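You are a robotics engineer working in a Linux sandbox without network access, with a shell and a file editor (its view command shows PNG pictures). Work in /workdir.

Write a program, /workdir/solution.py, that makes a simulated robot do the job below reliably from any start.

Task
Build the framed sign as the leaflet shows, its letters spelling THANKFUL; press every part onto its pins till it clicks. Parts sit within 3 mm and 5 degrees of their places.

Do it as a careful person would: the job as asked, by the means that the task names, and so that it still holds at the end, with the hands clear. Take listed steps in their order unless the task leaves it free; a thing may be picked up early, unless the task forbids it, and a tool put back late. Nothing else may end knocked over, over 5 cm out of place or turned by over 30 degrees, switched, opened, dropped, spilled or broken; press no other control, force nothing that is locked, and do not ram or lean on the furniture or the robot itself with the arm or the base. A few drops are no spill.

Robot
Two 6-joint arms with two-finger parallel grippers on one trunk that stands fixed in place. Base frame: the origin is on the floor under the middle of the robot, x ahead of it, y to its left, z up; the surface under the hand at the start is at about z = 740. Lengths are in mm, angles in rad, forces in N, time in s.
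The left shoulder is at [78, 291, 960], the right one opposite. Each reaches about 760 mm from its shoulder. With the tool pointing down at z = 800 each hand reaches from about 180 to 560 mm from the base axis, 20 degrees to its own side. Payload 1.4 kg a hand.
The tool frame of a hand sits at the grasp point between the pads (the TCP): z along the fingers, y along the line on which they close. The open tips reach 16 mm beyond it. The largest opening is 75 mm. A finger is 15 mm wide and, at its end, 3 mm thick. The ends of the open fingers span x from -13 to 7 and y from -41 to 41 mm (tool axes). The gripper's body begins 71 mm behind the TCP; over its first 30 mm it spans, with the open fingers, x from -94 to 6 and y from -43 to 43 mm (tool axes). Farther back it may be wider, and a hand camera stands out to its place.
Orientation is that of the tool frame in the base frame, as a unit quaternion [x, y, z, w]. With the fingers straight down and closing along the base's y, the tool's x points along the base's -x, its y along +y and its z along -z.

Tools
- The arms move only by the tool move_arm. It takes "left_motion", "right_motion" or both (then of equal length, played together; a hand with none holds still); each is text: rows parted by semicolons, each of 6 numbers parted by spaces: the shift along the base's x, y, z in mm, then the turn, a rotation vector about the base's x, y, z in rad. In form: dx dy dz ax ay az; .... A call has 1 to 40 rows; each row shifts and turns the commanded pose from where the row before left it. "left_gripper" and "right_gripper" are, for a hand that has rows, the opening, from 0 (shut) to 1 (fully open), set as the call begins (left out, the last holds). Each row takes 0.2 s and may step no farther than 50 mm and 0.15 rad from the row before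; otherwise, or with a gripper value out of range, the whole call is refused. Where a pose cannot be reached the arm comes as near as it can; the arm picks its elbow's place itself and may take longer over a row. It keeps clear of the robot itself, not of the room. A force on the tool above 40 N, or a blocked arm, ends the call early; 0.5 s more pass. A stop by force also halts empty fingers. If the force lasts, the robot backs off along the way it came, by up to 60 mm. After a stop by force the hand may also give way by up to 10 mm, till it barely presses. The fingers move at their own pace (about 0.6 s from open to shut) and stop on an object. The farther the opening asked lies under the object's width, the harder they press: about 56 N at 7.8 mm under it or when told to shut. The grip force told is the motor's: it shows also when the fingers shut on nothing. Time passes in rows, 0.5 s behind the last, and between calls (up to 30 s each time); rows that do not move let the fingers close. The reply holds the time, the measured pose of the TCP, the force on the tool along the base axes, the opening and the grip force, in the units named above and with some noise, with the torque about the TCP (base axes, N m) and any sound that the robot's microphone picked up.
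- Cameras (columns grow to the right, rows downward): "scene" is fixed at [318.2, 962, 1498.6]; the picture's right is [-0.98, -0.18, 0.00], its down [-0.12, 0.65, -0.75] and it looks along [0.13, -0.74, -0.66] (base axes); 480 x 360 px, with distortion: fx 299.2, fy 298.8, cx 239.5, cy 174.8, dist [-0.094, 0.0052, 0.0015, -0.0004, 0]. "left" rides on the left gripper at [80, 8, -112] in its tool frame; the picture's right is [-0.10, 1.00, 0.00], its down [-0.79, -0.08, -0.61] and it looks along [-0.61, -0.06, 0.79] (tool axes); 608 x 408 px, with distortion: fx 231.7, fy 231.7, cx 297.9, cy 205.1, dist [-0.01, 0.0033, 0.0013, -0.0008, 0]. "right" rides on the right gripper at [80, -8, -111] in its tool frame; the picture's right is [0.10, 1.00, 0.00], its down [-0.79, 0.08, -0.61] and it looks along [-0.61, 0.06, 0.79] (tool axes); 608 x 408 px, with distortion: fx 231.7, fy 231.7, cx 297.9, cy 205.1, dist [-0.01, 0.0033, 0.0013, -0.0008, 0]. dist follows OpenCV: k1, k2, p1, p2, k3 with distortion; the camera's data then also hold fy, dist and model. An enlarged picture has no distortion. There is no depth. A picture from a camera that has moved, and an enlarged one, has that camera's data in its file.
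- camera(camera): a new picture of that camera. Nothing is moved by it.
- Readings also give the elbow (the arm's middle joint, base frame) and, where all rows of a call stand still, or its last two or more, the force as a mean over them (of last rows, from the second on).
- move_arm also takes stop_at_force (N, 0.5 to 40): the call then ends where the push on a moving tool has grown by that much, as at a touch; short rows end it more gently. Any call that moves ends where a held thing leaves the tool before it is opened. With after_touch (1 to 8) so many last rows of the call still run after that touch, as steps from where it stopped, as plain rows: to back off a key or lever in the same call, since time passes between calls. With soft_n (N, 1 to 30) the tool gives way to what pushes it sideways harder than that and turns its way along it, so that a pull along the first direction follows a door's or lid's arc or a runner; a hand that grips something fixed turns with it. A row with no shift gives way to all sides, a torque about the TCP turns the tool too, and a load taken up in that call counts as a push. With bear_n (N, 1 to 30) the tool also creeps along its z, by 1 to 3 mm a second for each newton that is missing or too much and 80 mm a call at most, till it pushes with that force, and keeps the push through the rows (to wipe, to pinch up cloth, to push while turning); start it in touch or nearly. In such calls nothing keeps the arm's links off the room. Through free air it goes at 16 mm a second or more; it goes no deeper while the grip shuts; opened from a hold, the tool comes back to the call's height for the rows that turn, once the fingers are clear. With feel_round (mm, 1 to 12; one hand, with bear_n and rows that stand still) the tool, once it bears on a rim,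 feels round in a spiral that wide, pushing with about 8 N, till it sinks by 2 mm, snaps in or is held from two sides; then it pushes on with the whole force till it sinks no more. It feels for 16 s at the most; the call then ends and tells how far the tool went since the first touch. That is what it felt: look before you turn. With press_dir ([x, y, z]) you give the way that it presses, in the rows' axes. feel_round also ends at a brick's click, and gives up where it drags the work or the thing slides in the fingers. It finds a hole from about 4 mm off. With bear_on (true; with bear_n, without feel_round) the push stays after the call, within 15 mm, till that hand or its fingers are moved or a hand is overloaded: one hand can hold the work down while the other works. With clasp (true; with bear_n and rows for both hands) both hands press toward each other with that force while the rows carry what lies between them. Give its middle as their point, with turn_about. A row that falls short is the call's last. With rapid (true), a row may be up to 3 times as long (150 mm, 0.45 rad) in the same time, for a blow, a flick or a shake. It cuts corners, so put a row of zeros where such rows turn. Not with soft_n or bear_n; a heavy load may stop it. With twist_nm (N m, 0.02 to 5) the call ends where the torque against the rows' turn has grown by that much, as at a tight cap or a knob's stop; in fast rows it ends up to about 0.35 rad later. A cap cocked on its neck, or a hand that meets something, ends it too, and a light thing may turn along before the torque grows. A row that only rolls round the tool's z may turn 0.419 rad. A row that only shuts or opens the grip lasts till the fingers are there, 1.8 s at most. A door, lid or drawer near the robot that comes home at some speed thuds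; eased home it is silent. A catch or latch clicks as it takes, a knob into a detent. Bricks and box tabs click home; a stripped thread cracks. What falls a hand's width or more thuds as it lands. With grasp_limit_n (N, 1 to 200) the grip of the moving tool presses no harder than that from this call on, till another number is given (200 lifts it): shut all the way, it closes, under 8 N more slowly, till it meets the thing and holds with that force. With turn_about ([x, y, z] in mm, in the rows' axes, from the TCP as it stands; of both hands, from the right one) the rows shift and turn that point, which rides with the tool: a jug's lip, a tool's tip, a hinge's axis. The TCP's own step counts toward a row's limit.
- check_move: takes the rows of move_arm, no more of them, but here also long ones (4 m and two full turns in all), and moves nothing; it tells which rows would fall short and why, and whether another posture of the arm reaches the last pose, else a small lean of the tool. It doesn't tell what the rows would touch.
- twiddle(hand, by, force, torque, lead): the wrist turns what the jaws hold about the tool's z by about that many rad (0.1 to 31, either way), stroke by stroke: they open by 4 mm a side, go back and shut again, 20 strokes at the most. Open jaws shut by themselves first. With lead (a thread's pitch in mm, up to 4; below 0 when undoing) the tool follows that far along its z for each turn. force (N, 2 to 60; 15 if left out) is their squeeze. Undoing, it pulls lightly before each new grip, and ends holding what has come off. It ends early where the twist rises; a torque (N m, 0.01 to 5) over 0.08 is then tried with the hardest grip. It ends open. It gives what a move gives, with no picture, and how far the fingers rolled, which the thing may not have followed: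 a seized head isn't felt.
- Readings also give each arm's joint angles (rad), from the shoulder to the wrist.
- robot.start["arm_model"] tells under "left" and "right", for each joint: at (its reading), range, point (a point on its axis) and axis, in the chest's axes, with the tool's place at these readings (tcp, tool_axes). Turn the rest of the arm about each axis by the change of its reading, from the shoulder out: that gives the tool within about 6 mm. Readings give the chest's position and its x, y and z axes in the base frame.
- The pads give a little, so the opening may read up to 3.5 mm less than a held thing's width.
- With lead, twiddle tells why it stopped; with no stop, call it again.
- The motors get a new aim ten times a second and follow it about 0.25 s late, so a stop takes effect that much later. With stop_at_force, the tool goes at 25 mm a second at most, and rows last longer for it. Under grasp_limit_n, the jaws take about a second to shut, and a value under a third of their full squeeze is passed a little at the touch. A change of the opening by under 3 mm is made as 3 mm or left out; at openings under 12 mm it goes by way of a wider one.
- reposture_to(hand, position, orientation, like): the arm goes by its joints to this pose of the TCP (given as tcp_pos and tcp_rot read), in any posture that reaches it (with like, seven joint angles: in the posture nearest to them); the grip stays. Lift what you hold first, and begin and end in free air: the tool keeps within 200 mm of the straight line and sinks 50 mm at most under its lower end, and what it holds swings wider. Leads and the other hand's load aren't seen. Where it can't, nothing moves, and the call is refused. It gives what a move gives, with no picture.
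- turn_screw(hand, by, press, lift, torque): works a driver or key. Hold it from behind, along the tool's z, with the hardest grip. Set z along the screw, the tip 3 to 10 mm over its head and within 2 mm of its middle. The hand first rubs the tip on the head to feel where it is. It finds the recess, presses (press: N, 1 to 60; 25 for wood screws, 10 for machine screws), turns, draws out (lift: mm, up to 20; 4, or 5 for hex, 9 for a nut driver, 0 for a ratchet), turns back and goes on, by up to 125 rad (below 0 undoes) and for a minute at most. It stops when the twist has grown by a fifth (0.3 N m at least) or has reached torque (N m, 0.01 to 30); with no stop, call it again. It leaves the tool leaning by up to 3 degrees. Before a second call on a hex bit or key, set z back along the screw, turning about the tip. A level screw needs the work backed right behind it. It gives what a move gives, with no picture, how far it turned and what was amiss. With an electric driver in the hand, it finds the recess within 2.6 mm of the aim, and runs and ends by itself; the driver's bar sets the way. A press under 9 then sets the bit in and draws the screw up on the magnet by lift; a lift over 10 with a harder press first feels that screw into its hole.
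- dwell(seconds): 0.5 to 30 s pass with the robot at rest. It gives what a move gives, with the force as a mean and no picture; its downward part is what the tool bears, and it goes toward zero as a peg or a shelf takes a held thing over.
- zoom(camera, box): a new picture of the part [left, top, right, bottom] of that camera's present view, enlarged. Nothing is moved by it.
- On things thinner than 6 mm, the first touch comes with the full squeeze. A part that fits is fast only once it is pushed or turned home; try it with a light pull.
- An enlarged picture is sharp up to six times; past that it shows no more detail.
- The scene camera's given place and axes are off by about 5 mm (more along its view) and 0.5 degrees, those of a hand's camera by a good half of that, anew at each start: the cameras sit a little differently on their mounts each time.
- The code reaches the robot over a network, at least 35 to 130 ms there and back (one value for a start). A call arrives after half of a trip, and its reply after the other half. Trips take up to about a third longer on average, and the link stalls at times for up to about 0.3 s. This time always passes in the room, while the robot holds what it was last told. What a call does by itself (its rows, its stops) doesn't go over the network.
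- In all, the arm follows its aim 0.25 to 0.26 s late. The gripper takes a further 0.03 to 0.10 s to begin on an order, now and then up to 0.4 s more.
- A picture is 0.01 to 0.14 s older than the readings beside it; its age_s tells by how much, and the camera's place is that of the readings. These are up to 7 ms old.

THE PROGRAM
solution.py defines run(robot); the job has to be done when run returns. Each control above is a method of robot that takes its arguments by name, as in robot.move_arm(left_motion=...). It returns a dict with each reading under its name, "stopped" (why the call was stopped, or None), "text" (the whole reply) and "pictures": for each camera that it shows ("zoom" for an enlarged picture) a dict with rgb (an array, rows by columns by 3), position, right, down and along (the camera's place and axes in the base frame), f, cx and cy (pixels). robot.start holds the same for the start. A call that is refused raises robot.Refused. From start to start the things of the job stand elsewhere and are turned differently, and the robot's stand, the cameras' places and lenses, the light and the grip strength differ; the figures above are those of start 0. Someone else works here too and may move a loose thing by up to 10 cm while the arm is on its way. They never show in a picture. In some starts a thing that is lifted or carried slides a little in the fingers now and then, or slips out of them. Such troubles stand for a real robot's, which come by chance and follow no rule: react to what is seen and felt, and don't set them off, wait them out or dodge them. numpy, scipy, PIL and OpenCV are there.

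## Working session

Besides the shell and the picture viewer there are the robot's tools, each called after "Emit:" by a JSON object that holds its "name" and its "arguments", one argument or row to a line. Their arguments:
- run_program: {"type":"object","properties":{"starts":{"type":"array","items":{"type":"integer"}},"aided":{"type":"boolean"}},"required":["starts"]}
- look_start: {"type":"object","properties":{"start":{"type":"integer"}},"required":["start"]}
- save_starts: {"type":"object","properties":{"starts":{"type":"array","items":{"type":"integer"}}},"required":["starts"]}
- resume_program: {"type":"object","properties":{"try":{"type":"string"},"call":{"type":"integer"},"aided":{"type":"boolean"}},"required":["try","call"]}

Start 0 reads:
t: 0.0
left_tcp_pos: [294.8, 156.6, 995.3]
left_tcp_rot: [0.003, 1.0, -0.003, -0.001]
left_force: [0.2, 0.3, -0.4]
left_torque: [-0.01, 0.01, -0.01]
left_finger_gap: 74.9
left_finger_force: 0.0
left_joint angles: [0.473, 0.157, 0.0, 1.595, 1.388, 1.566, 0.468]
left_elbow: [115.0, 272.1, 1221.1]
right_tcp_pos: [267.8, -453.3, 956.7]
right_tcp_rot: [0.003, 1.0, -0.004, -0.002]
right_force: [0.4, 0.6, 0.0]
right_torque: [0.01, 0.0, 0.01]
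right_finger_gap: 74.9
right_finger_force: 0.0
right_joint angles: [-0.543, 0.091, 0.0, 1.826, 1.225, 1.578, -0.539]
right_elbow: [97.1, -323.0, 1222.9]
chest position: [-0.2, 0.1, 960.0]
chest axes: [[1.0, -0.0004, 0.0], [0.0004, 1.0, 0.0], [0.0, 0.0, 1.0]]
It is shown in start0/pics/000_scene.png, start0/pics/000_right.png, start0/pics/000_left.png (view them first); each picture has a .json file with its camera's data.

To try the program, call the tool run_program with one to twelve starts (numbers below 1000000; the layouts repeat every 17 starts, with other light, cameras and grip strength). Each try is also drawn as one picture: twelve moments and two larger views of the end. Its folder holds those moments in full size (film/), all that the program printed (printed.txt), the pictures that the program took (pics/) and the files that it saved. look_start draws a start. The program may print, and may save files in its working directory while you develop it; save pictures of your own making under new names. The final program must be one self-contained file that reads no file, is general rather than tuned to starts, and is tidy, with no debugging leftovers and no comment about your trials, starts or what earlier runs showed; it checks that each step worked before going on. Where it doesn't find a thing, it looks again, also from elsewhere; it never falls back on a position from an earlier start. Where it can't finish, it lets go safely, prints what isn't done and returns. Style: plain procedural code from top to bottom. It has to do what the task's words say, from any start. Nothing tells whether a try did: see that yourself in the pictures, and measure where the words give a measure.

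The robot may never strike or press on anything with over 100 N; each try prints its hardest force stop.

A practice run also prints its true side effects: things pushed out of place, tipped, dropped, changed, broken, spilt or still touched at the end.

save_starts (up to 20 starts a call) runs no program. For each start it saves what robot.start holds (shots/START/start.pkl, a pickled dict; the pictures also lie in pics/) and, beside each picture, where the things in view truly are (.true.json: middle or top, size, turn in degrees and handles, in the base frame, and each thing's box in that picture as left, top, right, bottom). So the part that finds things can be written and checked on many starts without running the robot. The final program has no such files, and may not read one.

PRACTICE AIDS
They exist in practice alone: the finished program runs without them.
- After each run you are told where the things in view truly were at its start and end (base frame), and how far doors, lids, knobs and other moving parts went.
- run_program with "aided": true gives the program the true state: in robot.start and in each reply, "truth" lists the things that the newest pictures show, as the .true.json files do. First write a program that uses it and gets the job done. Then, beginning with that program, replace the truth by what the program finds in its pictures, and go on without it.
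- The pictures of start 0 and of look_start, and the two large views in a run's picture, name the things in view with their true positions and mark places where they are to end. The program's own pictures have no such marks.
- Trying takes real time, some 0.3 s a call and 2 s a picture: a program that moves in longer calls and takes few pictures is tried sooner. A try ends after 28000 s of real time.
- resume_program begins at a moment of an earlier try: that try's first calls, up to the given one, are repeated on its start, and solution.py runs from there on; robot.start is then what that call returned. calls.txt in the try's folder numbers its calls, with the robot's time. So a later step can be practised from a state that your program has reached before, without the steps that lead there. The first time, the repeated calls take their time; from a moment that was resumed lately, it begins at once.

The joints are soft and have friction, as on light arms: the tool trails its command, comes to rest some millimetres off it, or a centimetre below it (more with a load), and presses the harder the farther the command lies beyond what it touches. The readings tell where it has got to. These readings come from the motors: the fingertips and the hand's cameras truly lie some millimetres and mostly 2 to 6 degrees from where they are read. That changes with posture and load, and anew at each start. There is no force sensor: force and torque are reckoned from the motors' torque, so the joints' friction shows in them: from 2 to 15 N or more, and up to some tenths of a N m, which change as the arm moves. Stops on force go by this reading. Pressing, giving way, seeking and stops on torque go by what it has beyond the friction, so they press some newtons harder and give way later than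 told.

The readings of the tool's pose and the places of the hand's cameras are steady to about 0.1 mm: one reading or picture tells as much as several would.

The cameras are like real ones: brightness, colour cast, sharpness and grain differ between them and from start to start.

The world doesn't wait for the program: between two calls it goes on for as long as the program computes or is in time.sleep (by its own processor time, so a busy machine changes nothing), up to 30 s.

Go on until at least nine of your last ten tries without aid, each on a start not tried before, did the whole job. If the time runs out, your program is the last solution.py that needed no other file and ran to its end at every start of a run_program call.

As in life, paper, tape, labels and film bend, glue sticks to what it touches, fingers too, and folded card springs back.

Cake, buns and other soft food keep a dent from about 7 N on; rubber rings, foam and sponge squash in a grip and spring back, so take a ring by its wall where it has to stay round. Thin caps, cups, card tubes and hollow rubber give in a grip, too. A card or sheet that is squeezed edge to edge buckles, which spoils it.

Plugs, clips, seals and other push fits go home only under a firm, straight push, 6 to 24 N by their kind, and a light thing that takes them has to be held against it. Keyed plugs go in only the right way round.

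```bash
cd /workdir; ls -laR . | head -50; for f in start0/pics/*.json; do echo $f; cat $f; echo; done; nproc; free -g; python3 -c "import cv2, scipy, numpy; print(cv2.__version__, scipy.__version__, numpy.__version__)"; python3 --version
```

```text
.:
total 16
drwxr-xr-x  4 agent agent 4096 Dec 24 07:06 .
drwxr-xr-x 22 root  root  4096 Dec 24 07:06 ..
drwxr-xr-x  2 agent agent 4096 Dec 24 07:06 pics
drwxr-xr-x  3 agent agent 4096 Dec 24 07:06 start0

./pics:
total 8
drwxr-xr-x 2 agent agent 4096 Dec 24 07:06 .
drwxr-xr-x 4 agent agent 4096 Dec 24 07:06 ..

./start0:
total 12
drwxr-xr-x 3 agent agent 4096 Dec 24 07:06 .
drwxr-xr-x 4 agent agent 4096 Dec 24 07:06 ..
drwxr-xr-x 2 agent agent 4096 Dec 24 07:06 pics

./start0/pics:
total 916
drwxr-xr-x 2 agent agent   4096 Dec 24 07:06 .
drwxr-xr-x 3 agent agent   4096 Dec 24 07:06 ..
-rw-r--r-- 1 agent agent    273 Jan  1  1970 000_left.json
-rw-r--r-- 1 agent agent 364547 Jan  1  1970 000_left.png
-rw-r--r-- 1 agent agent    275 Jan  1  1970 000_right.json
-rw-r--r-- 1 agent agent 310887 Jan  1  1970 000_right.png
-rw-r--r-- 1 agent agent    274 Jan  1  1970 000_scene.json
-rw-r--r-- 1 agent agent 236462 Jan  1  1970 000_scene.png
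start0/pics/000_left.json
{"position": [215.1, 165.5, 1106.1], "right": [0.104, 0.9945, -0.0051], "down": [0.7872, -0.0791, 0.6116], "along": [0.6079, -0.0677, -0.7911], "f": 231.7, "cx": 297.9, "cy": 205.1, "fy": 231.7, "dist": [-0.01, 0.0033, 0.0013, -0.0008, 0], "model": "radial", "age_s": 0.05}
start0/pics/000_right.json
{"position": [187.6, -459.9, 1067.5], "right": [-0.0925, 0.9956, -0.0064], "down": [0.7895, 0.0773, 0.6089], "along": [0.6068, 0.0512, -0.7932], "f": 231.7, "cx": 297.9, "cy": 205.1, "fy": 231.7, "dist": [-0.01, 0.0033, 0.0013, -0.0008, 0], "model": "radial", "age_s": 0.044}
start0/pics/000_scene.json
{"position": [318.2, 962.0, 1498.6], "right": [-0.9845, -0.1752, 0.0], "down": [-0.1155, 0.6488, -0.7521], "along": [0.1318, -0.7405, -0.659], "f": 299.2, "cx": 239.5, "cy": 174.8, "fy": 298.8, "dist": [-0.094, 0.0052, 0.0015, -0.0004, 0], "model": "radial", "age_s": 0.083}
2
               total        used        free      shared  buff/cache   available
Mem:               3           0           3           0           0           3
Swap:              0           0           0
4.12.0 1.16.1 2.3.5
Python 3.13.15
```

View /workdir/start0/pics/000_scene.png

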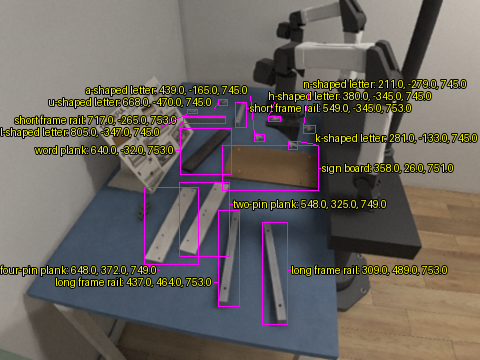

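View /workdir/start0/pics/000_right.png

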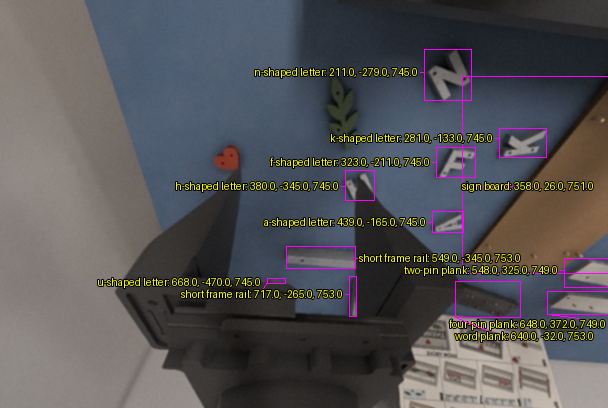

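View /workdir/start0/pics/000_left.png

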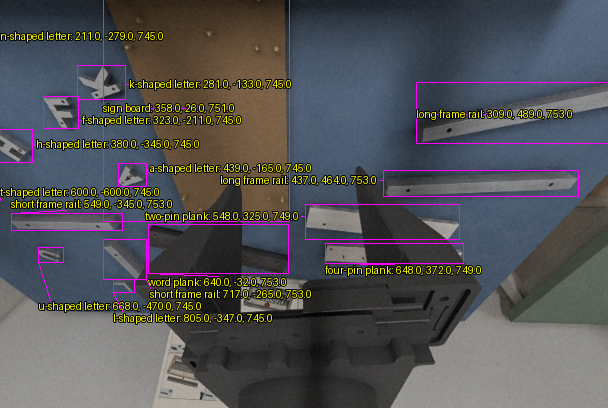

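Emit:
{"name": "save_starts", "arguments": {
  "starts": [0,1,2,3,4,5,6,7,8,9,10,11,12,13,14,15,16]
}}

```text
shots/0: start.pkl, pics/000_scene.true.json, pics/000_right.true.json, pics/000_left.true.json
shots/1: start.pkl, pics/000_scene.true.json, pics/000_right.true.json, pics/000_left.true.json
shots/2: start.pkl, pics/000_scene.true.json, pics/000_right.true.json, pics/000_left.true.json
shots/3: start.pkl, pics/000_scene.true.json, pics/000_right.true.json, pics/000_left.true.json
shots/4: start.pkl, pics/000_scene.true.json, pics/000_right.true.json, pics/000_left.true.json
shots/5: start.pkl, pics/000_scene.true.json, pics/000_right.true.json, pics/000_left.true.json
shots/6: start.pkl, pics/000_scene.true.json, pics/000_right.true.json, pics/000_left.true.json
shots/7: start.pkl, pics/000_scene.true.json, pics/000_right.true.json, pics/000_left.true.json
shots/8: start.pkl, pics/000_scene.true.json, pics/000_right.true.json, pics/000_left.true.json
shots/9: start.pkl, pics/000_scene.true.json, pics/000_right.true.json, pics/000_left.true.json
shots/10: start.pkl, pics/000_scene.true.json, pics/000_right.true.json, pics/000_left.true.json
shots/11: start.pkl, pics/000_scene.true.json, pics/000_right.true.json, pics/000_left.true.json
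shots/12: start.pkl, pics/000_scene.true.json, pics/000_right.true.json, pics/000_left.true.json
shots/13: start.pkl, pics/000_scene.true.json, pics/000_right.true.json, pics/000_left.true.json
shots/14: start.pkl, pics/000_scene.true.json, pics/000_right.true.json, pics/000_left.true.json
shots/15: start.pkl, pics/000_scene.true.json, pics/000_right.true.json, pics/000_left.true.json
shots/16: start.pkl, pics/000_scene.true.json, pics/000_right.true.json, pics/000_left.true.json
```

```bash
cd /workdir; ls -R shots/0; for f in shots/0/pics/*.true.json; do echo $f; cat $f; echo; done; python3 -c "
import pickle
d=pickle.load(open('shots/0/start.pkl','rb'))
for k,v in d.items():
    if k=='pictures':
        for c,p in v.items(): print(c,{a:(b if a!='rgb' else b.shape) for a,b in p.items()})
    else: print(k,':',v)
"
```

```text
shots/0:
pics
start.pkl

shots/0/pics:
000_left.json
000_left.png
000_left.true.json
000_right.json
000_right.png
000_right.true.json
000_scene.json
000_scene.png
000_scene.true.json
shots/0/pics/000_left.true.json
{"time_s": 0.0, "things": [{"name": "sign board", "centre": [358.0, 26.0, 751.0], "size": [360.0, 210.0, 22.0], "yaw": -1.0, "tilt": 0, "foot_top_z": [740.0, 761.0], "box": [103, -6, 289, 221]}, {"name": "two-pin plank", "centre": [548.0, 325.0, 749.0], "size": [314.0, 54.0, 18.0], "yaw": -97.0, "tilt": 0, "foot_top_z": [740.0, 757.0], "box": [305, 204, 459, 239]}, {"name": "four-pin plank", "centre": [648.0, 372.0, 749.0], "size": [314.0, 54.0, 18.0], "yaw": -93.0, "tilt": 0, "foot_top_z": [740.0, 757.0], "box": [325, 243, 463, 263]}, {"name": "word plank", "centre": [640.0, -32.0, 753.0], "size": [314.0, 54.0, 26.0], "yaw": -108.0, "tilt": 0, "foot_top_z": [740.0, 765.0], "box": [148, 224, 288, 273]}, {"name": "long frame rail", "centre":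 [437.0, 464.0, 753.0], "size": [314.0, 22.0, 26.0], "yaw": -86.0, "tilt": 0, "foot_top_z": [740.0, 766.0], "box": [383, 170, 578, 196]}, {"name": "long frame rail", "centre": [309.0, 489.0, 753.0], "size": [314.0, 22.0, 26.0], "yaw": 104.0, "tilt": 0, "foot_top_z": [740.0, 766.0], "box": [416, 82, 611, 143]}, {"name": "short frame rail", "centre": [549.0, -345.0, 753.0], "size": [22.0, 210.0, 26.0], "yaw": 0.0, "tilt": 0, "foot_top_z": [740.0, 766.0], "box": [11, 213, 122, 230]}, {"name": "short frame rail", "centre": [717.0, -265.0, 753.0], "size": [22.0, 210.0, 26.0], "yaw": -80.0, "tilt": 0, "foot_top_z": [740.0, 766.0], "box": [103, 239, 146, 279]}, {"name": "t-shaped letter", "centre": [600.0, -600.0, 745.0], "size": [33.0, 44.0, 11.0], "yaw": -89.0, "tilt": 0, "foot_top_z": [740.0, 751.0], "box": [-18, 234, -7, 242]}, {"name": "h-shaped letter", "centre": [380.0, -345.0, 745.0], "size": [33.0, 44.0, 11.0], "yaw": 124.0, "tilt": 0, "foot_top_z": [740.0, 751.0], "box": [-13, 129, 32, 162]}, {"name": "a-shaped letter", "centre": [439.0, -165.0, 745.0], "size": [35.0, 44.0, 11.0], "yaw": -146.0, "tilt": 0, "foot_top_z": [740.0, 751.0], "box": [118, 163, 146, 186]}, {"name": "n-shaped letter", "centre": [211.0, -279.0, 745.0], "size": [33.0, 44.0, 11.0], "yaw": 139.0, "tilt": 0, "foot_top_z": [740.0, 751.0], "box": [-18, 21, -15, 46]}, {"name": "k-shaped letter", "centre": [281.0, -133.0, 745.0], "size": [32.0, 44.0, 11.0], "yaw": -164.0, "tilt": 0, "foot_top_z": [740.0, 751.0], "box": [77, 65, 125, 99]}, {"name": "f-shaped letter", "centre": [323.0, -211.0, 745.0], "size": [33.0, 44.0, 11.0], "yaw": 89.0, "tilt": 0, "foot_top_z": [740.0, 751.0], "box": [43, 96, 78, 128]}, {"name": "u-shaped letter", "centre": [668.0, -470.0, 745.0], "size": [33.0, 44.0, 11.0], "yaw":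 -36.0, "tilt": 0, "foot_top_z": [740.0, 751.0], "box": [38, 247, 63, 262]}, {"name": "l-shaped letter", "centre": [805.0, -347.0, 745.0], "size": [33.0, 44.0, 11.0], "yaw": -86.0, "tilt": 0, "foot_top_z": [740.0, 751.0], "box": [113, 279, 134, 292]}]}
shots/0/pics/000_right.true.json
{"time_s": 0.0, "things": [{"name": "sign board", "centre": [358.0, 26.0, 751.0], "size": [360.0, 210.0, 22.0], "yaw": -1.0, "tilt": 0, "foot_top_z": [740.0, 761.0], "box": [462, 76, 612, 273]}, {"name": "two-pin plank", "centre": [548.0, 325.0, 749.0], "size": [314.0, 54.0, 18.0], "yaw": -97.0, "tilt": 0, "foot_top_z": [740.0, 757.0], "box": [564, 258, 612, 287]}, {"name": "four-pin plank", "centre": [648.0, 372.0, 749.0], "size": [314.0, 54.0, 18.0], "yaw": -93.0, "tilt": 0, "foot_top_z": [740.0, 757.0], "box": [547, 291, 612, 314]}, {"name": "word plank", "centre": [640.0, -32.0, 753.0], "size": [314.0, 54.0, 26.0], "yaw": -108.0, "tilt": 0, "foot_top_z": [740.0, 765.0], "box": [455, 281, 520, 317]}, {"name": "long frame rail", "centre": [437.0, 464.0, 753.0], "size": [314.0, 22.0, 26.0], "yaw": -86.0, "tilt": 0, "foot_top_z": [740.0, 766.0]}, {"name": "long frame rail", "centre": [309.0, 489.0, 753.0], "size": [314.0, 22.0, 26.0], "yaw": 104.0, "tilt": 0, "foot_top_z": [740.0, 766.0]}, {"name": "short frame rail", "centre": [549.0, -345.0, 753.0], "size": [22.0, 210.0, 26.0], "yaw": 0.0, "tilt": 0, "foot_top_z": [740.0, 766.0], "box": [286, 246, 355, 268]}, {"name": "short frame rail", "centre": [717.0, -265.0, 753.0], "size": [22.0, 210.0, 26.0], "yaw": -80.0, "tilt": 0, "foot_top_z": [740.0, 766.0], "box": [349, 276, 356, 316]}, {"name": "t-shaped letter", "centre": [600.0, -600.0, 745.0], "size": [33.0, 44.0, 11.0], "yaw": -89.0, "tilt": 0, "foot_top_z": [740.0, 751.0]}, {"name": "h-shaped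 letter", "centre": [380.0, -345.0, 745.0], "size": [33.0, 44.0, 11.0], "yaw": 124.0, "tilt": 0, "foot_top_z": [740.0, 751.0], "box": [345, 170, 374, 200]}, {"name": "a-shaped letter", "centre": [439.0, -165.0, 745.0], "size": [35.0, 44.0, 11.0], "yaw": -146.0, "tilt": 0, "foot_top_z": [740.0, 751.0], "box": [432, 211, 463, 232]}, {"name": "n-shaped letter", "centre": [211.0, -279.0, 745.0], "size": [33.0, 44.0, 11.0], "yaw": 139.0, "tilt": 0, "foot_top_z": [740.0, 751.0], "box": [424, 49, 471, 100]}, {"name": "k-shaped letter", "centre": [281.0, -133.0, 745.0], "size": [32.0, 44.0, 11.0], "yaw": -164.0, "tilt": 0, "foot_top_z": [740.0, 751.0], "box": [499, 128, 546, 157]}, {"name": "f-shaped letter", "centre": [323.0, -211.0, 745.0], "size": [33.0, 44.0, 11.0], "yaw": 89.0, "tilt": 0, "foot_top_z": [740.0, 751.0], "box": [436, 147, 475, 177]}, {"name": "u-shaped letter", "centre": [668.0, -470.0, 745.0], "size": [33.0, 44.0, 11.0], "yaw": -36.0, "tilt": 0, "foot_top_z": [740.0, 751.0], "box": [267, 278, 285, 283]}, {"name": "l-shaped letter", "centre": [805.0, -347.0, 745.0], "size": [33.0, 44.0, 11.0], "yaw": -86.0, "tilt": 0, "foot_top_z": [740.0, 751.0]}]}
shots/0/pics/000_scene.true.json
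{"time_s": 0.0, "things": [{"name": "sign board", "centre": [358.0, 26.0, 751.0], "size": [360.0, 210.0, 22.0], "yaw": -1.0, "tilt": 0, "foot_top_z": [740.0, 761.0], "box": [222, 145, 318, 190]}, {"name": "two-pin plank", "centre": [548.0, 325.0, 749.0], "size": [314.0, 54.0, 18.0], "yaw": -97.0, "tilt": 0, "foot_top_z": [740.0, 757.0], "box": [179, 182, 229, 256]}, {"name": "four-pin plank", "centre": [648.0, 372.0, 749.0], "size": [314.0, 54.0, 18.0], "yaw": -93.0, "tilt": 0, "foot_top_z": [740.0, 757.0], "box": [144, 187, 198, 264]}, {"name": "word plank", "centre": [640.0, -32.0, 753.0], "size": [314.0, 54.0, 26.0], "yaw": -108.0, "tilt": 0, "foot_top_z": [740.0, 765.0], "box": [180, 128, 231, 174]}, {"name": "long frame rail", "centre": [437.0, 464.0, 753.0], "size": [314.0, 22.0, 26.0], "yaw": -86.0, "tilt": 0, "foot_top_z": [740.0, 766.0], "box": [218, 210, 239, 306]}, {"name": "long frame rail", "centre": [309.0, 489.0, 753.0], "size": [314.0, 22.0, 26.0], "yaw": 104.0, "tilt": 0, "foot_top_z": [740.0, 766.0], "box": [262, 222, 287, 324]}, {"name": "short frame rail", "centre": [549.0, -345.0, 753.0], "size": [22.0, 210.0, 26.0], "yaw": 0.0, "tilt": 0, "foot_top_z": [740.0, 766.0], "box": [235, 102, 246, 127]}, {"name": "short frame rail", "centre": [717.0, -265.0, 753.0], "size": [22.0, 210.0, 26.0], "yaw": -80.0, "tilt": 0, "foot_top_z": [740.0, 766.0], "box": [183, 116, 225, 123]}, {"name": "t-shaped letter", "centre": [600.0, -600.0, 745.0], "size": [33.0, 44.0, 11.0], "yaw": -89.0, "tilt": 0, "foot_top_z": [740.0, 751.0]}, {"name": "h-shaped letter", "centre": [380.0, -345.0, 745.0], "size": [33.0, 44.0, 11.0], "yaw": 124.0, "tilt": 0, "foot_top_z": [740.0, 751.0], "box": [268, 116, 280, 121]}, {"name": "a-shaped letter", "centre": [439.0, -165.0, 745.0], "size":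 [35.0, 44.0, 11.0], "yaw": -146.0, "tilt": 0, "foot_top_z": [740.0, 751.0], "box": [254, 134, 264, 141]}, {"name": "n-shaped letter", "centre": [211.0, -279.0, 745.0], "size": [33.0, 44.0, 11.0], "yaw": 139.0, "tilt": 0, "foot_top_z": [740.0, 751.0], "box": [303, 125, 315, 133]}, {"name": "k-shaped letter", "centre": [281.0, -133.0, 745.0], "size": [32.0, 44.0, 11.0], "yaw": -164.0, "tilt": 0, "foot_top_z": [740.0, 751.0], "box": [288, 141, 297, 149]}, {"name": "f-shaped letter", "centre": [323.0, -211.0, 745.0], "size": [33.0, 44.0, 11.0], "yaw": 89.0, "tilt": 0, "foot_top_z": [740.0, 751.0]}, {"name": "u-shaped letter", "centre": [668.0, -470.0, 745.0], "size": [33.0, 44.0, 11.0], "yaw": -36.0, "tilt": 0, "foot_top_z": [740.0, 751.0], "box": [218, 99, 227, 105]}, {"name": "l-shaped letter", "centre": [805.0, -347.0, 745.0], "size": [33.0, 44.0, 11.0], "yaw": -86.0, "tilt": 0, "foot_top_z": [740.0, 751.0], "box": [187, 109, 197, 113]}]}
stopped : None
text : t: 0.0
left_tcp_pos: [294.8, 156.6, 995.3]
left_tcp_rot: [0.003, 1.0, -0.003, -0.001]
left_force: [0.2, 0.3, -0.4]
left_torque: [-0.01, 0.01, -0.01]
left_finger_gap: 74.9
left_finger_force: 0.0
left_joint angles: [0.473, 0.157, 0.0, 1.595, 1.388, 1.566, 0.468]
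left_elbow: [115.0, 272.1, 1221.1]
right_tcp_pos: [267.8, -453.3, 956.7]
right_tcp_rot: [0.003, 1.0, -0.004, -0.002]
right_force: [0.4, 0.6, 0.0]
right_torque: [0.01, 0.0, 0.01]
right_finger_gap: 74.9
right_finger_force: 0.0
right_joint angles: [-0.543, 0.091, 0.0, 1.826, 1.225, 1.578, -0.539]
right_elbow: [97.1, -323.0, 1222.9]
chest position: [-0.2, 0.1, 960.0]
chest axes: [[1.0, -0.0004, 0.0], [0.0004, 1.0, 0.0], [0.0, 0.0, 1.0]]
t : 0.0
left_tcp_pos : [294.8, 156.6, 995.3]
left_tcp_rot : [0.003, 1.0, -0.003, -0.001]
left_force : [0.2, 0.3, -0.4]
left_torque : [-0.01, 0.01, -0.01]
left_finger_gap : 74.9
left_finger_force : 0.0
left_joint angles : [0.473, 0.157, 0.0, 1.595, 1.388, 1.566, 0.468]
left_elbow : [115.0, 272.1, 1221.1]
right_tcp_pos : [267.8, -453.3, 956.7]
right_tcp_rot : [0.003, 1.0, -0.004, -0.002]
right_force : [0.4, 0.6, 0.0]
right_torque : [0.01, 0.0, 0.01]
right_finger_gap : 74.9
right_finger_force : 0.0
right_joint angles : [-0.543, 0.091, 0.0, 1.826, 1.225, 1.578, -0.539]
right_elbow : [97.1, -323.0, 1222.9]
chest position : [-0.2, 0.1, 960.0]
chest axes : [[1.0, -0.0004, 0.0], [0.0004, 1.0, 0.0], [0.0, 0.0, 1.0]]
scene {'position': array([ 318.2,  962. , 1498.6]), 'right': array([-0.9845, -0.1752,  0.    ]), 'down': array([-0.1155,  0.6488, -0.7521]), 'along': array([ 0.1318, -0.7405, -0.659 ]), 'f': 299.2, 'cx': 239.5, 'cy': 174.8, 'fy': 298.8, 'dist': array([-0.094 ,  0.0052,  0.0015, -0.0004,  0.    ]), 'model': 'radial', 'age_s': 0.083, 'rgb': (360, 480, 3)}
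right {'position': array([ 187.6, -459.9, 1067.5]), 'right': array([-0.0925,  0.9956, -0.0064]), 'down': array([0.7895, 0.0773, 0.6089]), 'along': array([ 0.6068,  0.0512, -0.7932]), 'f': 231.7, 'cx': 297.9, 'cy': 205.1, 'fy': 231.7, 'dist': array([-0.01  ,  0.0033,  0.0013, -0.0008,  0.    ]), 'model': 'radial', 'age_s': 0.044, 'rgb': (408, 608, 3)}
left {'position': array([ 215.1,  165.5, 1106.1]), 'right': array([ 0.104 ,  0.9945, -0.0051]), 'down': array([ 0.7872, -0.0791,  0.6116]), 'along': array([ 0.6079, -0.0677, -0.7911]), 'f': 231.7, 'cx': 297.9, 'cy': 205.1, 'fy': 231.7, 'dist': array([-0.01  ,  0.0033,  0.0013, -0.0008,  0.    ]), 'model': 'radial', 'age_s': 0.05, 'rgb': (408, 608, 3)}
arm_model : {'left': {'at': [0.47316, 0.1576, 0.0, 1.59506, 1.38823, 1.56573, 0.46757], 'range': [[-2.58309, 3.01942], [-1.53589, 2.05949], [0.0, 0.0], [0.03491, 3.05433], [-1.53589, 1.53589], [0.03491, 3.10669], [-2.05949, 2.05949]], 'point': [[60.0, 300.0, -40.9], [77.8, 290.9, 0.0], [77.8, 290.9, 0.0], [114.7, 272.0, 260.7], [338.8, 157.3, 275.4], [374.0, 139.3, 201.5], [338.8, 157.1, 166.1]], 'axis': [[0.0, 0.0, -1.0], [0.4556, 0.8902, 0.0], [0.0, 0.0, 0.0], [0.4556, 0.8902, 0.0], [0.4556, 0.8902, 0.0], [0.8902, -0.4556, 0.0007], [0.0017, 0.0049, 1.0]], 'slides': [False, False, False, False, False, False, False], 'tcp': [294.6, 156.7, 35.2], 'tool_axes': [[-1.0, 0.0055, 0.0017], [0.0054, 1.0, -0.0049], [-0.0017, -0.0049, -1.0]]}, 'right': {'at': [-0.54297, 0.09076, 0.0, 1.82474, 1.22592, 1.5783, -0.53896], 'range': [[-2.58309, 3.01942], [-1.53589, 2.05949], [0.0, 0.0], [0.03491, 3.05433], [-1.53589, 1.53589], [0.03491, 3.10669], [-2.05949, 2.05949]], 'point': [[60.0, -300.0, -40.9], [77.1, -310.3, 0.0], [77.1, -310.3, 0.0], [97.6, -322.7, 262.9], [312.4, -452.3, 236.6], [346.2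, -472.7, 162.6], [312.3, -452.6, 127.3]], 'axis': [[0.0, 0.0, 1.0], [0.5167, 0.8561, 0.0], [0.0, 0.0, 0.0], [0.5167, 0.8561, 0.0], [0.5167, 0.8561, 0.0], [-0.8561, 0.5167, -0.0002], [-0.0037, -0.0066, -1.0]], 'slides': [False, False, False, False, False, False, False], 'tcp': [267.8, -453.2, -3.5], 'tool_axes': [[-1.0, 0.0041, 0.0037], [0.0041, 1.0, -0.0066], [-0.0037, -0.0066, -1.0]]}}
```

```bash
cd /workdir; mkdir -p tmp; cat > tmp/mont.py <<'E'
import cv2, numpy as np
for g in range(3):
    ims=[cv2.imread(f'shots/{s}/pics/000_scene.png') for s in range(g*6,min(17,g*6+6))]
    while len(ims)<6: ims.append(ims[0]*0)
    ims=[cv2.resize(i,(640,480),interpolation=cv2.INTER_CUBIC) for i in ims]
    cv2.imwrite(f'tmp/m{g}.png',np.vstack([np.hstack(ims[:3]),np.hstack(ims[3:])]))
E
python3 tmp/mont.py; python3 - <<'E'
import json,pickle
for s in range(17):
    T={}
    for c in ['scene','left','right']:
        for t in json.load(open(f'/workdir/shots/{s}/pics/000_{c}.true.json'))['things']:
            T[(t['name'],tuple(t['centre']))]=t
    d=pickle.load(open(f'/workdir/shots/{s}/start.pkl','rb'))
    print(s,d['left_tcp_pos'],d['right_tcp_pos'],d['chest position'],d['pictures']['scene']['position'], len(T))
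    print('   ','; '.join(f"{t['name'].replace('-shaped letter','').replace(' frame rail','')} {t['centre'][0]:.0f},{t['centre'][1]:.0f},{t['yaw']:.0f}" for t in T.values()), set(t['foot_top_z'][0] for t in T.values()))
E
```

```text
0 [294.8, 156.6, 995.3] [267.8, -453.3, 956.7] [-0.2, 0.1, 960.0] [ 318.2  962.  1498.6] 16
    sign board 358,26,-1; two-pin plank 548,325,-97; four-pin plank 648,372,-93; word plank 640,-32,-108; long 437,464,-86; long 309,489,104; short 549,-345,0; short 717,-265,-80; t 600,-600,-89; h 380,-345,124; a 439,-165,-146; n 211,-279,139; k 281,-133,-164; f 323,-211,89; u 668,-470,-36; l 805,-347,-86 {740.0}
1 [310.1, 127.8, 977.8] [272.0, -443.9, 996.7] [0.0, 0.1, 959.9] [ 124.2  979.8 1489.3] 16
    sign board 511,42,-89; two-pin plank 546,417,-88; four-pin plank 749,490,77; word plank 686,112,-96; long 410,497,-90; long 224,307,110; short 558,-275,0; short 711,-332,95; t 659,-400,-89; h 680,-175,174; a 371,-411,49; n 266,-142,64; k 418,-231,-67; f 705,-506,156; u 290,102,-73; l 321,-240,74 {740.0}
2 [352.6, 177.6, 957.2] [281.4, -432.0, 955.3] [-0.1, 0.1, 960.1] [ 124.  1059.3 1961.7] 16
    sign board 427,130,-3; two-pin plank 561,451,-88; four-pin plank 672,468,-91; word plank 676,116,-90; long 285,540,65; long 422,536,-99; short 481,-119,36; short 605,-221,-5; t 304,-221,-15; h 295,-295,163; a 613,-41,-175; n 679,-298,19; k 557,-541,157; f 482,-458,121; u 307,-104,114; l 467,-355,-150 {740.0}
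3 [299.3, 147.5, 1003.0] [270.1, -447.0, 1004.5] [-0.2, 0.0, 959.9] [-291.  1942.3 2089.2] 16
    sign board 442,19,-88; two-pin plank 605,375,-90; four-pin plank 739,396,87; word plank 735,-70,-91; long 273,279,91; long 534,399,-86; short 608,-325,0; short 667,-350,0; h 591,-492,135; a 524,-237,24; n 597,21,126; k 338,-253,28; f 544,-379,135; u 434,-376,-17; l 407,-285,119; olive sprig 446,315,-72 {740.0}
4 [318.1, 106.8, 980.3] [304.0, -555.3, 957.4] [-0.1, -0.2, 959.9] [ 192.4  885.5 2028.3] 16
    sign board 514,-48,-88; two-pin plank 283,355,-93; four-pin plank 559,323,-91; word plank 670,-50,-90; long 397,437,-95; long 470,400,-86; short 560,-389,1; short 742,-315,-60; t 493,-431,-126; h 339,-644,67; a 319,-396,160; n 340,-68,-105; k 330,-218,80; f 402,-437,-65; u 462,-315,61; l 310,-303,161 {740.0}
5 [311.8, 120.5, 956.6] [247.6, -477.4, 991.4] [0.1, 0.1, 960.1] [  75.1  555.4 1804.6] 16
    sign board 500,0,-90; two-pin plank 536,424,-92; four-pin plank 640,442,-87; word plank 691,-59,-96; long 460,364,91; long 310,404,-90; short 683,-263,-99; short 392,-620,117; t 718,-399,-28; h 536,-465,-119; a 390,-387,79; n 459,-371,-166; k 407,-263,-12; f 322,-117,106; u 312,-395,147; l 590,-346,-145 {740.0}
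6 [289.7, 418.1, 1008.8] [276.8, -574.5, 956.8] [-0.1, -0.0, 959.8] [ 149.3  730.8 1661.9] 16
    sign board 500,-100,-90; two-pin plank 591,264,-90; four-pin plank 728,323,-67; word plank 695,-63,-86; long 320,404,108; long 451,360,87; short 562,-429,7; short 736,-547,-167; t 478,-381,-153; h 508,-577,77; a 571,-687,4; n 309,-191,-152; k 463,-462,-151; f 718,-356,6; u 334,-338,102; l 677,-286,-43 {740.0}
7 [298.7, 396.2, 954.8] [306.4, -249.1, 994.7] [-0.0, -0.1, 960.1] [  43.1 -658.4 1804.1] 16
    sign board 388,-47,-10; two-pin plank 565,358,-92; four-pin plank 666,322,-90; word plank 654,-16,-100; long 325,382,122; long 488,390,-91; short 321,-331,6; short 746,-319,172; t 426,-489,-110; h 522,-481,-119; a 246,-413,73; n 533,-319,-173; k 431,-679,-7; f 651,-348,80; u 399,-364,-50; l 575,-246,-40 {740.0}
8 [317.0, 238.2, 1024.3] [295.9, -402.3, 984.3] [-0.1, -0.1, 959.9] [  40.4 -618.9 1698.7] 16
    sign board 504,19,-92; two-pin plank 546,392,-91; four-pin plank 743,353,72; word plank 670,0,-90; long 341,505,117; long 474,425,-84; short 389,-354,-91; short 616,-338,0; t 348,-33,-106; h 559,-294,174; a 395,-435,-28; n 430,-239,113; k 300,-159,49; f 227,-235,-92; u 244,-313,22; l 587,-525,-91 {740.0}
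9 [317.0, 107.6, 957.1] [253.4, -465.9, 1007.2] [0.0, -0.1, 959.9] [-279.6  719.1 2004.6] 16
    sign board 415,-37,-164; two-pin plank 508,331,-91; four-pin plank 624,291,89; word plank 702,-77,-89; long 312,462,94; long 397,433,-87; short 473,-378,0; short 596,-330,2; t 313,-448,70; h 527,-375,143; a 677,-354,-62; n 386,-356,-111; k 534,-249,103; u 410,-289,-101; l 245,-611,-137; olive sprig 393,233,175 {740.0}
10 [260.6, 80.4, 1020.7] [232.8, -494.6, 1009.5] [-0.0, -0.1, 960.0] [ -15.2  462.3 1783.1] 16
    sign board 500,-100,-90; two-pin plank 580,280,-92; four-pin plank 772,299,-110; word plank 679,-88,-83; long 364,372,98; long 461,353,98; short 267,-161,-140; short 522,-429,-2; t 454,-374,-48; h 490,-595,-3; a 363,-660,-67; n 587,-556,-40; k 355,-351,-26; f 238,-537,-11; u 731,-371,-121; l 724,-440,-73 {740.0}
11 [355.8, 170.6, 956.5] [276.5, -437.8, 977.7] [-0.0, 0.0, 959.9] [ 154.   125.4 2033.9] 16
    sign board 519,109,-90; two-pin plank 565,510,-93; four-pin plank 718,490,-103; word plank 700,61,-84; long 256,366,108; long 473,563,-93; short 435,-109,-93; short 641,-414,5; t 291,-249,-86; h 426,-520,-141; a 682,-156,66; n 321,62,116; k 777,-233,112; f 608,-150,-166; u 370,-314,-52; l 542,-303,15 {740.0}
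12 [339.4, 201.3, 956.2] [269.8, -451.0, 994.4] [-0.2, -0.1, 960.2] [-156.2  515.3 1804.4] 16
    sign board 508,95,-89; two-pin plank 269,464,105; four-pin plank 725,459,-85; word plank 666,98,-89; long 392,456,-87; long 462,492,-85; short 687,-328,-4; short 546,-284,-1; t 374,-144,26; h 386,-300,-131; a 619,-251,-106; n 291,-118,134; k 290,-510,-136; f 447,-163,142; u 348,-18,126; l 639,-552,147 {740.0}
13 [318.9, 232.7, 957.5] [294.0, -408.8, 955.4] [-0.2, 0.2, 960.0] [-611.7  955.6 2202.8] 16
    sign board 370,132,168; two-pin plank 585,520,-91; four-pin plank 677,517,97; word plank 635,137,-93; long 412,524,-93; long 318,504,-77; short 545,-215,-5; short 596,-199,0; t 383,-121,-161; h 671,-209,0; a 474,-351,-107; n 292,-142,61; k 660,-483,110; f 720,-303,99; u 423,-215,-109; l 360,-298,-10 {740.0}
14 [271.6, 443.4, 978.7] [247.0, -479.4, 957.1] [-0.1, -0.0, 960.1] [  10.5  875.7 2029.5] 16
    sign board 432,-5,8; two-pin plank 542,403,-88; four-pin plank 638,369,-96; word plank 688,6,-91; long 246,506,-107; long 458,342,-95; short 542,-290,-11; short 610,-348,-1; t 729,-390,119; h 424,-176,119; a 439,-416,176; n 418,-271,53; k 438,-547,-166; f 636,-514,-99; u 348,-191,167; l 770,-302,4 {740.0}
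15 [317.0, 106.0, 956.6] [253.5, -466.4, 1011.7] [0.2, 0.1, 959.9] [-326.5  571.6 2126.4] 16
    sign board 501,7,-92; two-pin plank 538,385,-94; four-pin plank 679,461,79; word plank 668,-11,-91; long 261,363,-100; long 473,396,-89; short 528,-346,2; short 585,-332,7; t 300,-397,-91; h 662,-223,10; a 515,-500,51; n 647,-401,84; k 769,-325,-89; f 368,-431,176; u 329,-41,-55; l 342,-208,-52 {740.0}
16 [254.5, 465.5, 1019.6] [265.4, -455.3, 978.7] [0.1, 0.1, 959.9] [  74.4  656.2 1730.4] 16
    sign board 505,8,-92; two-pin plank 552,365,-87; four-pin plank 637,415,-89; word plank 676,9,-92; long 262,210,-112; long 311,533,175; short 564,-307,-1; short 611,-325,0; t 284,4,-89; h 662,-488,-69; a 335,-104,25; n 689,-290,-128; k 262,-409,123; f 776,-324,-42; u 441,-278,-176; l 502,-352,97 {740.0}
```

View /workdir/tmp/m0.png

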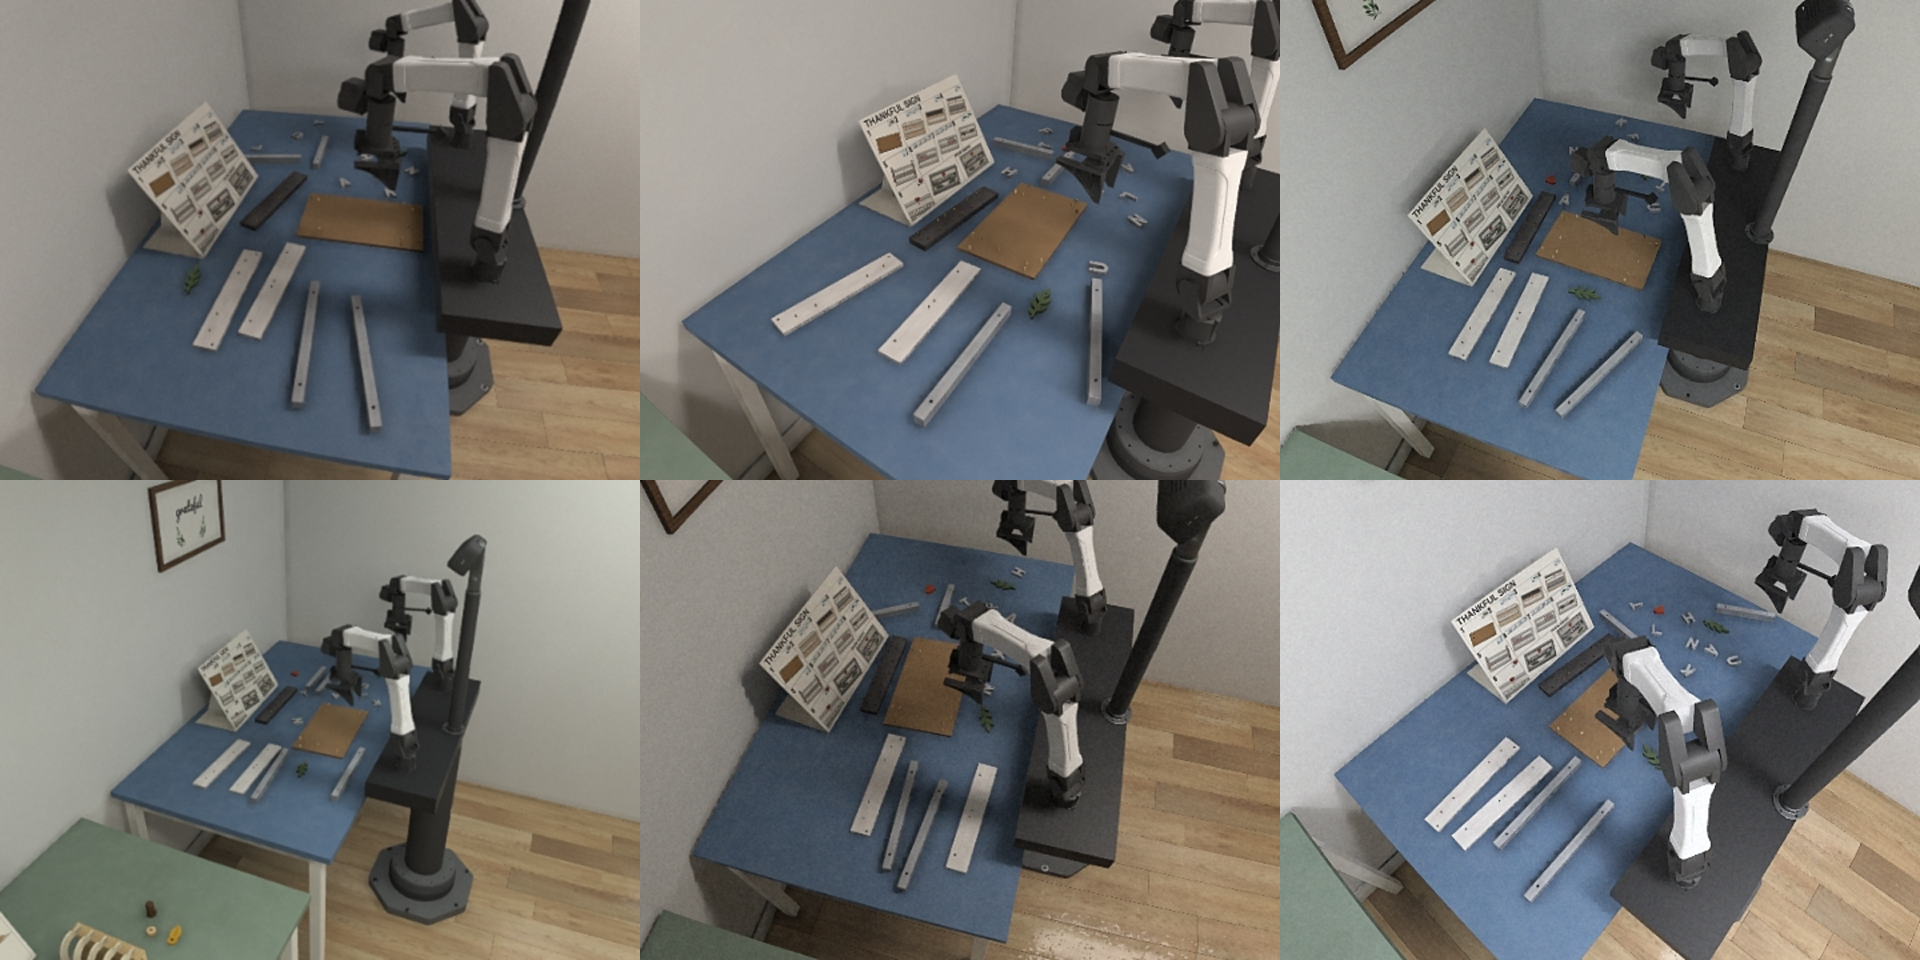

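View /workdir/tmp/m1.png

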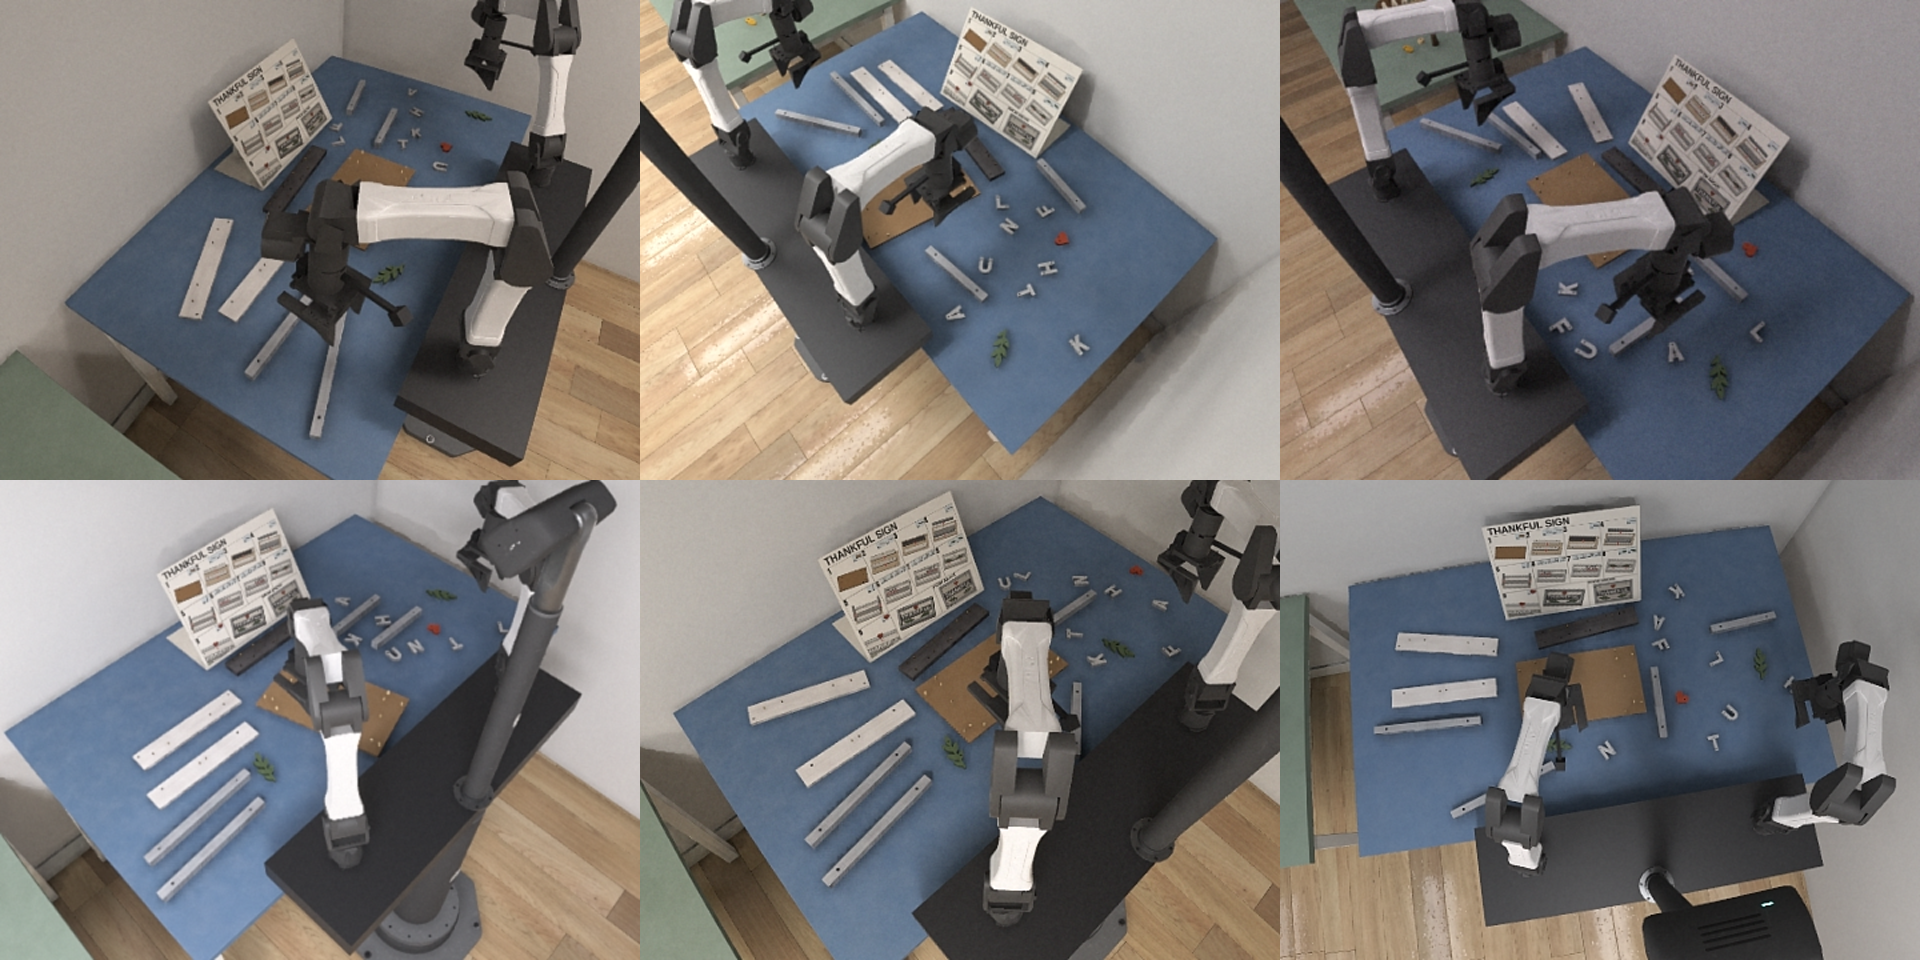

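View /workdir/tmp/m2.png

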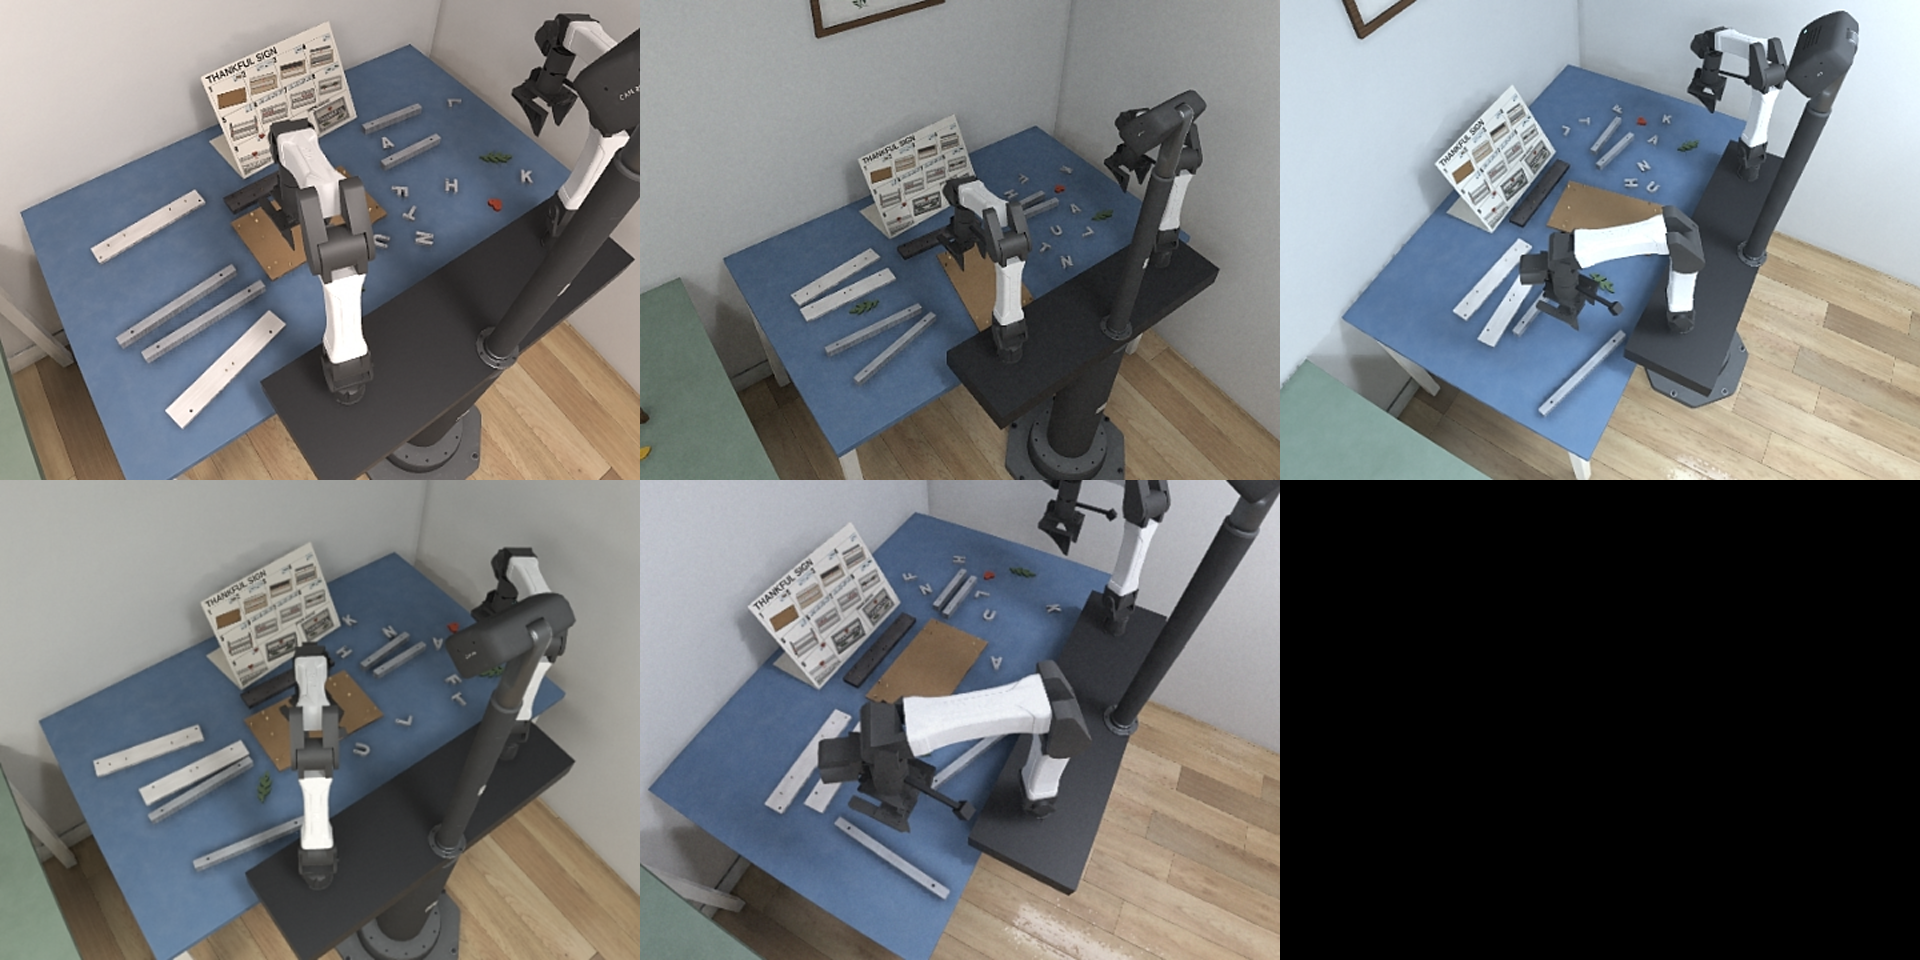

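```bash
cd /workdir; cat > solution.py <<'E'
import numpy as np, cv2, pickle, time
from scipy.spatial.transform import Rotation as Rot
def save(n,p):
    cv2.imwrite(n+'.png',p['rgb'][:,:,::-1])
    print(n,p['rgb'].shape,{k:v for k,v in p.items() if k!='rgb'})
def run(robot):
    print([m for m in dir(robot) if not m.startswith('_')])
    print(robot.start.get('truth'))
    r=robot.zoom(camera='scene',box=[150,45,270,175]); save('z_scene',r['pictures']['zoom']); print(r['text'])
    # tilt left hand to look at leaflet
    rows=';'.join(['15 -4 5 0 -0.08 0']*10)
    print(robot.check_move(left_motion=rows)['text'])
    r=robot.move_arm(left_motion=rows); print(r['text']); print(r['pictures'].keys())
    for c,p in r['pictures'].items(): save('a_'+c,p)
    r=robot.camera(camera='left'); print(r['text']); save('b_left',r['pictures']['left'])
E
```

```text
(no output)
```

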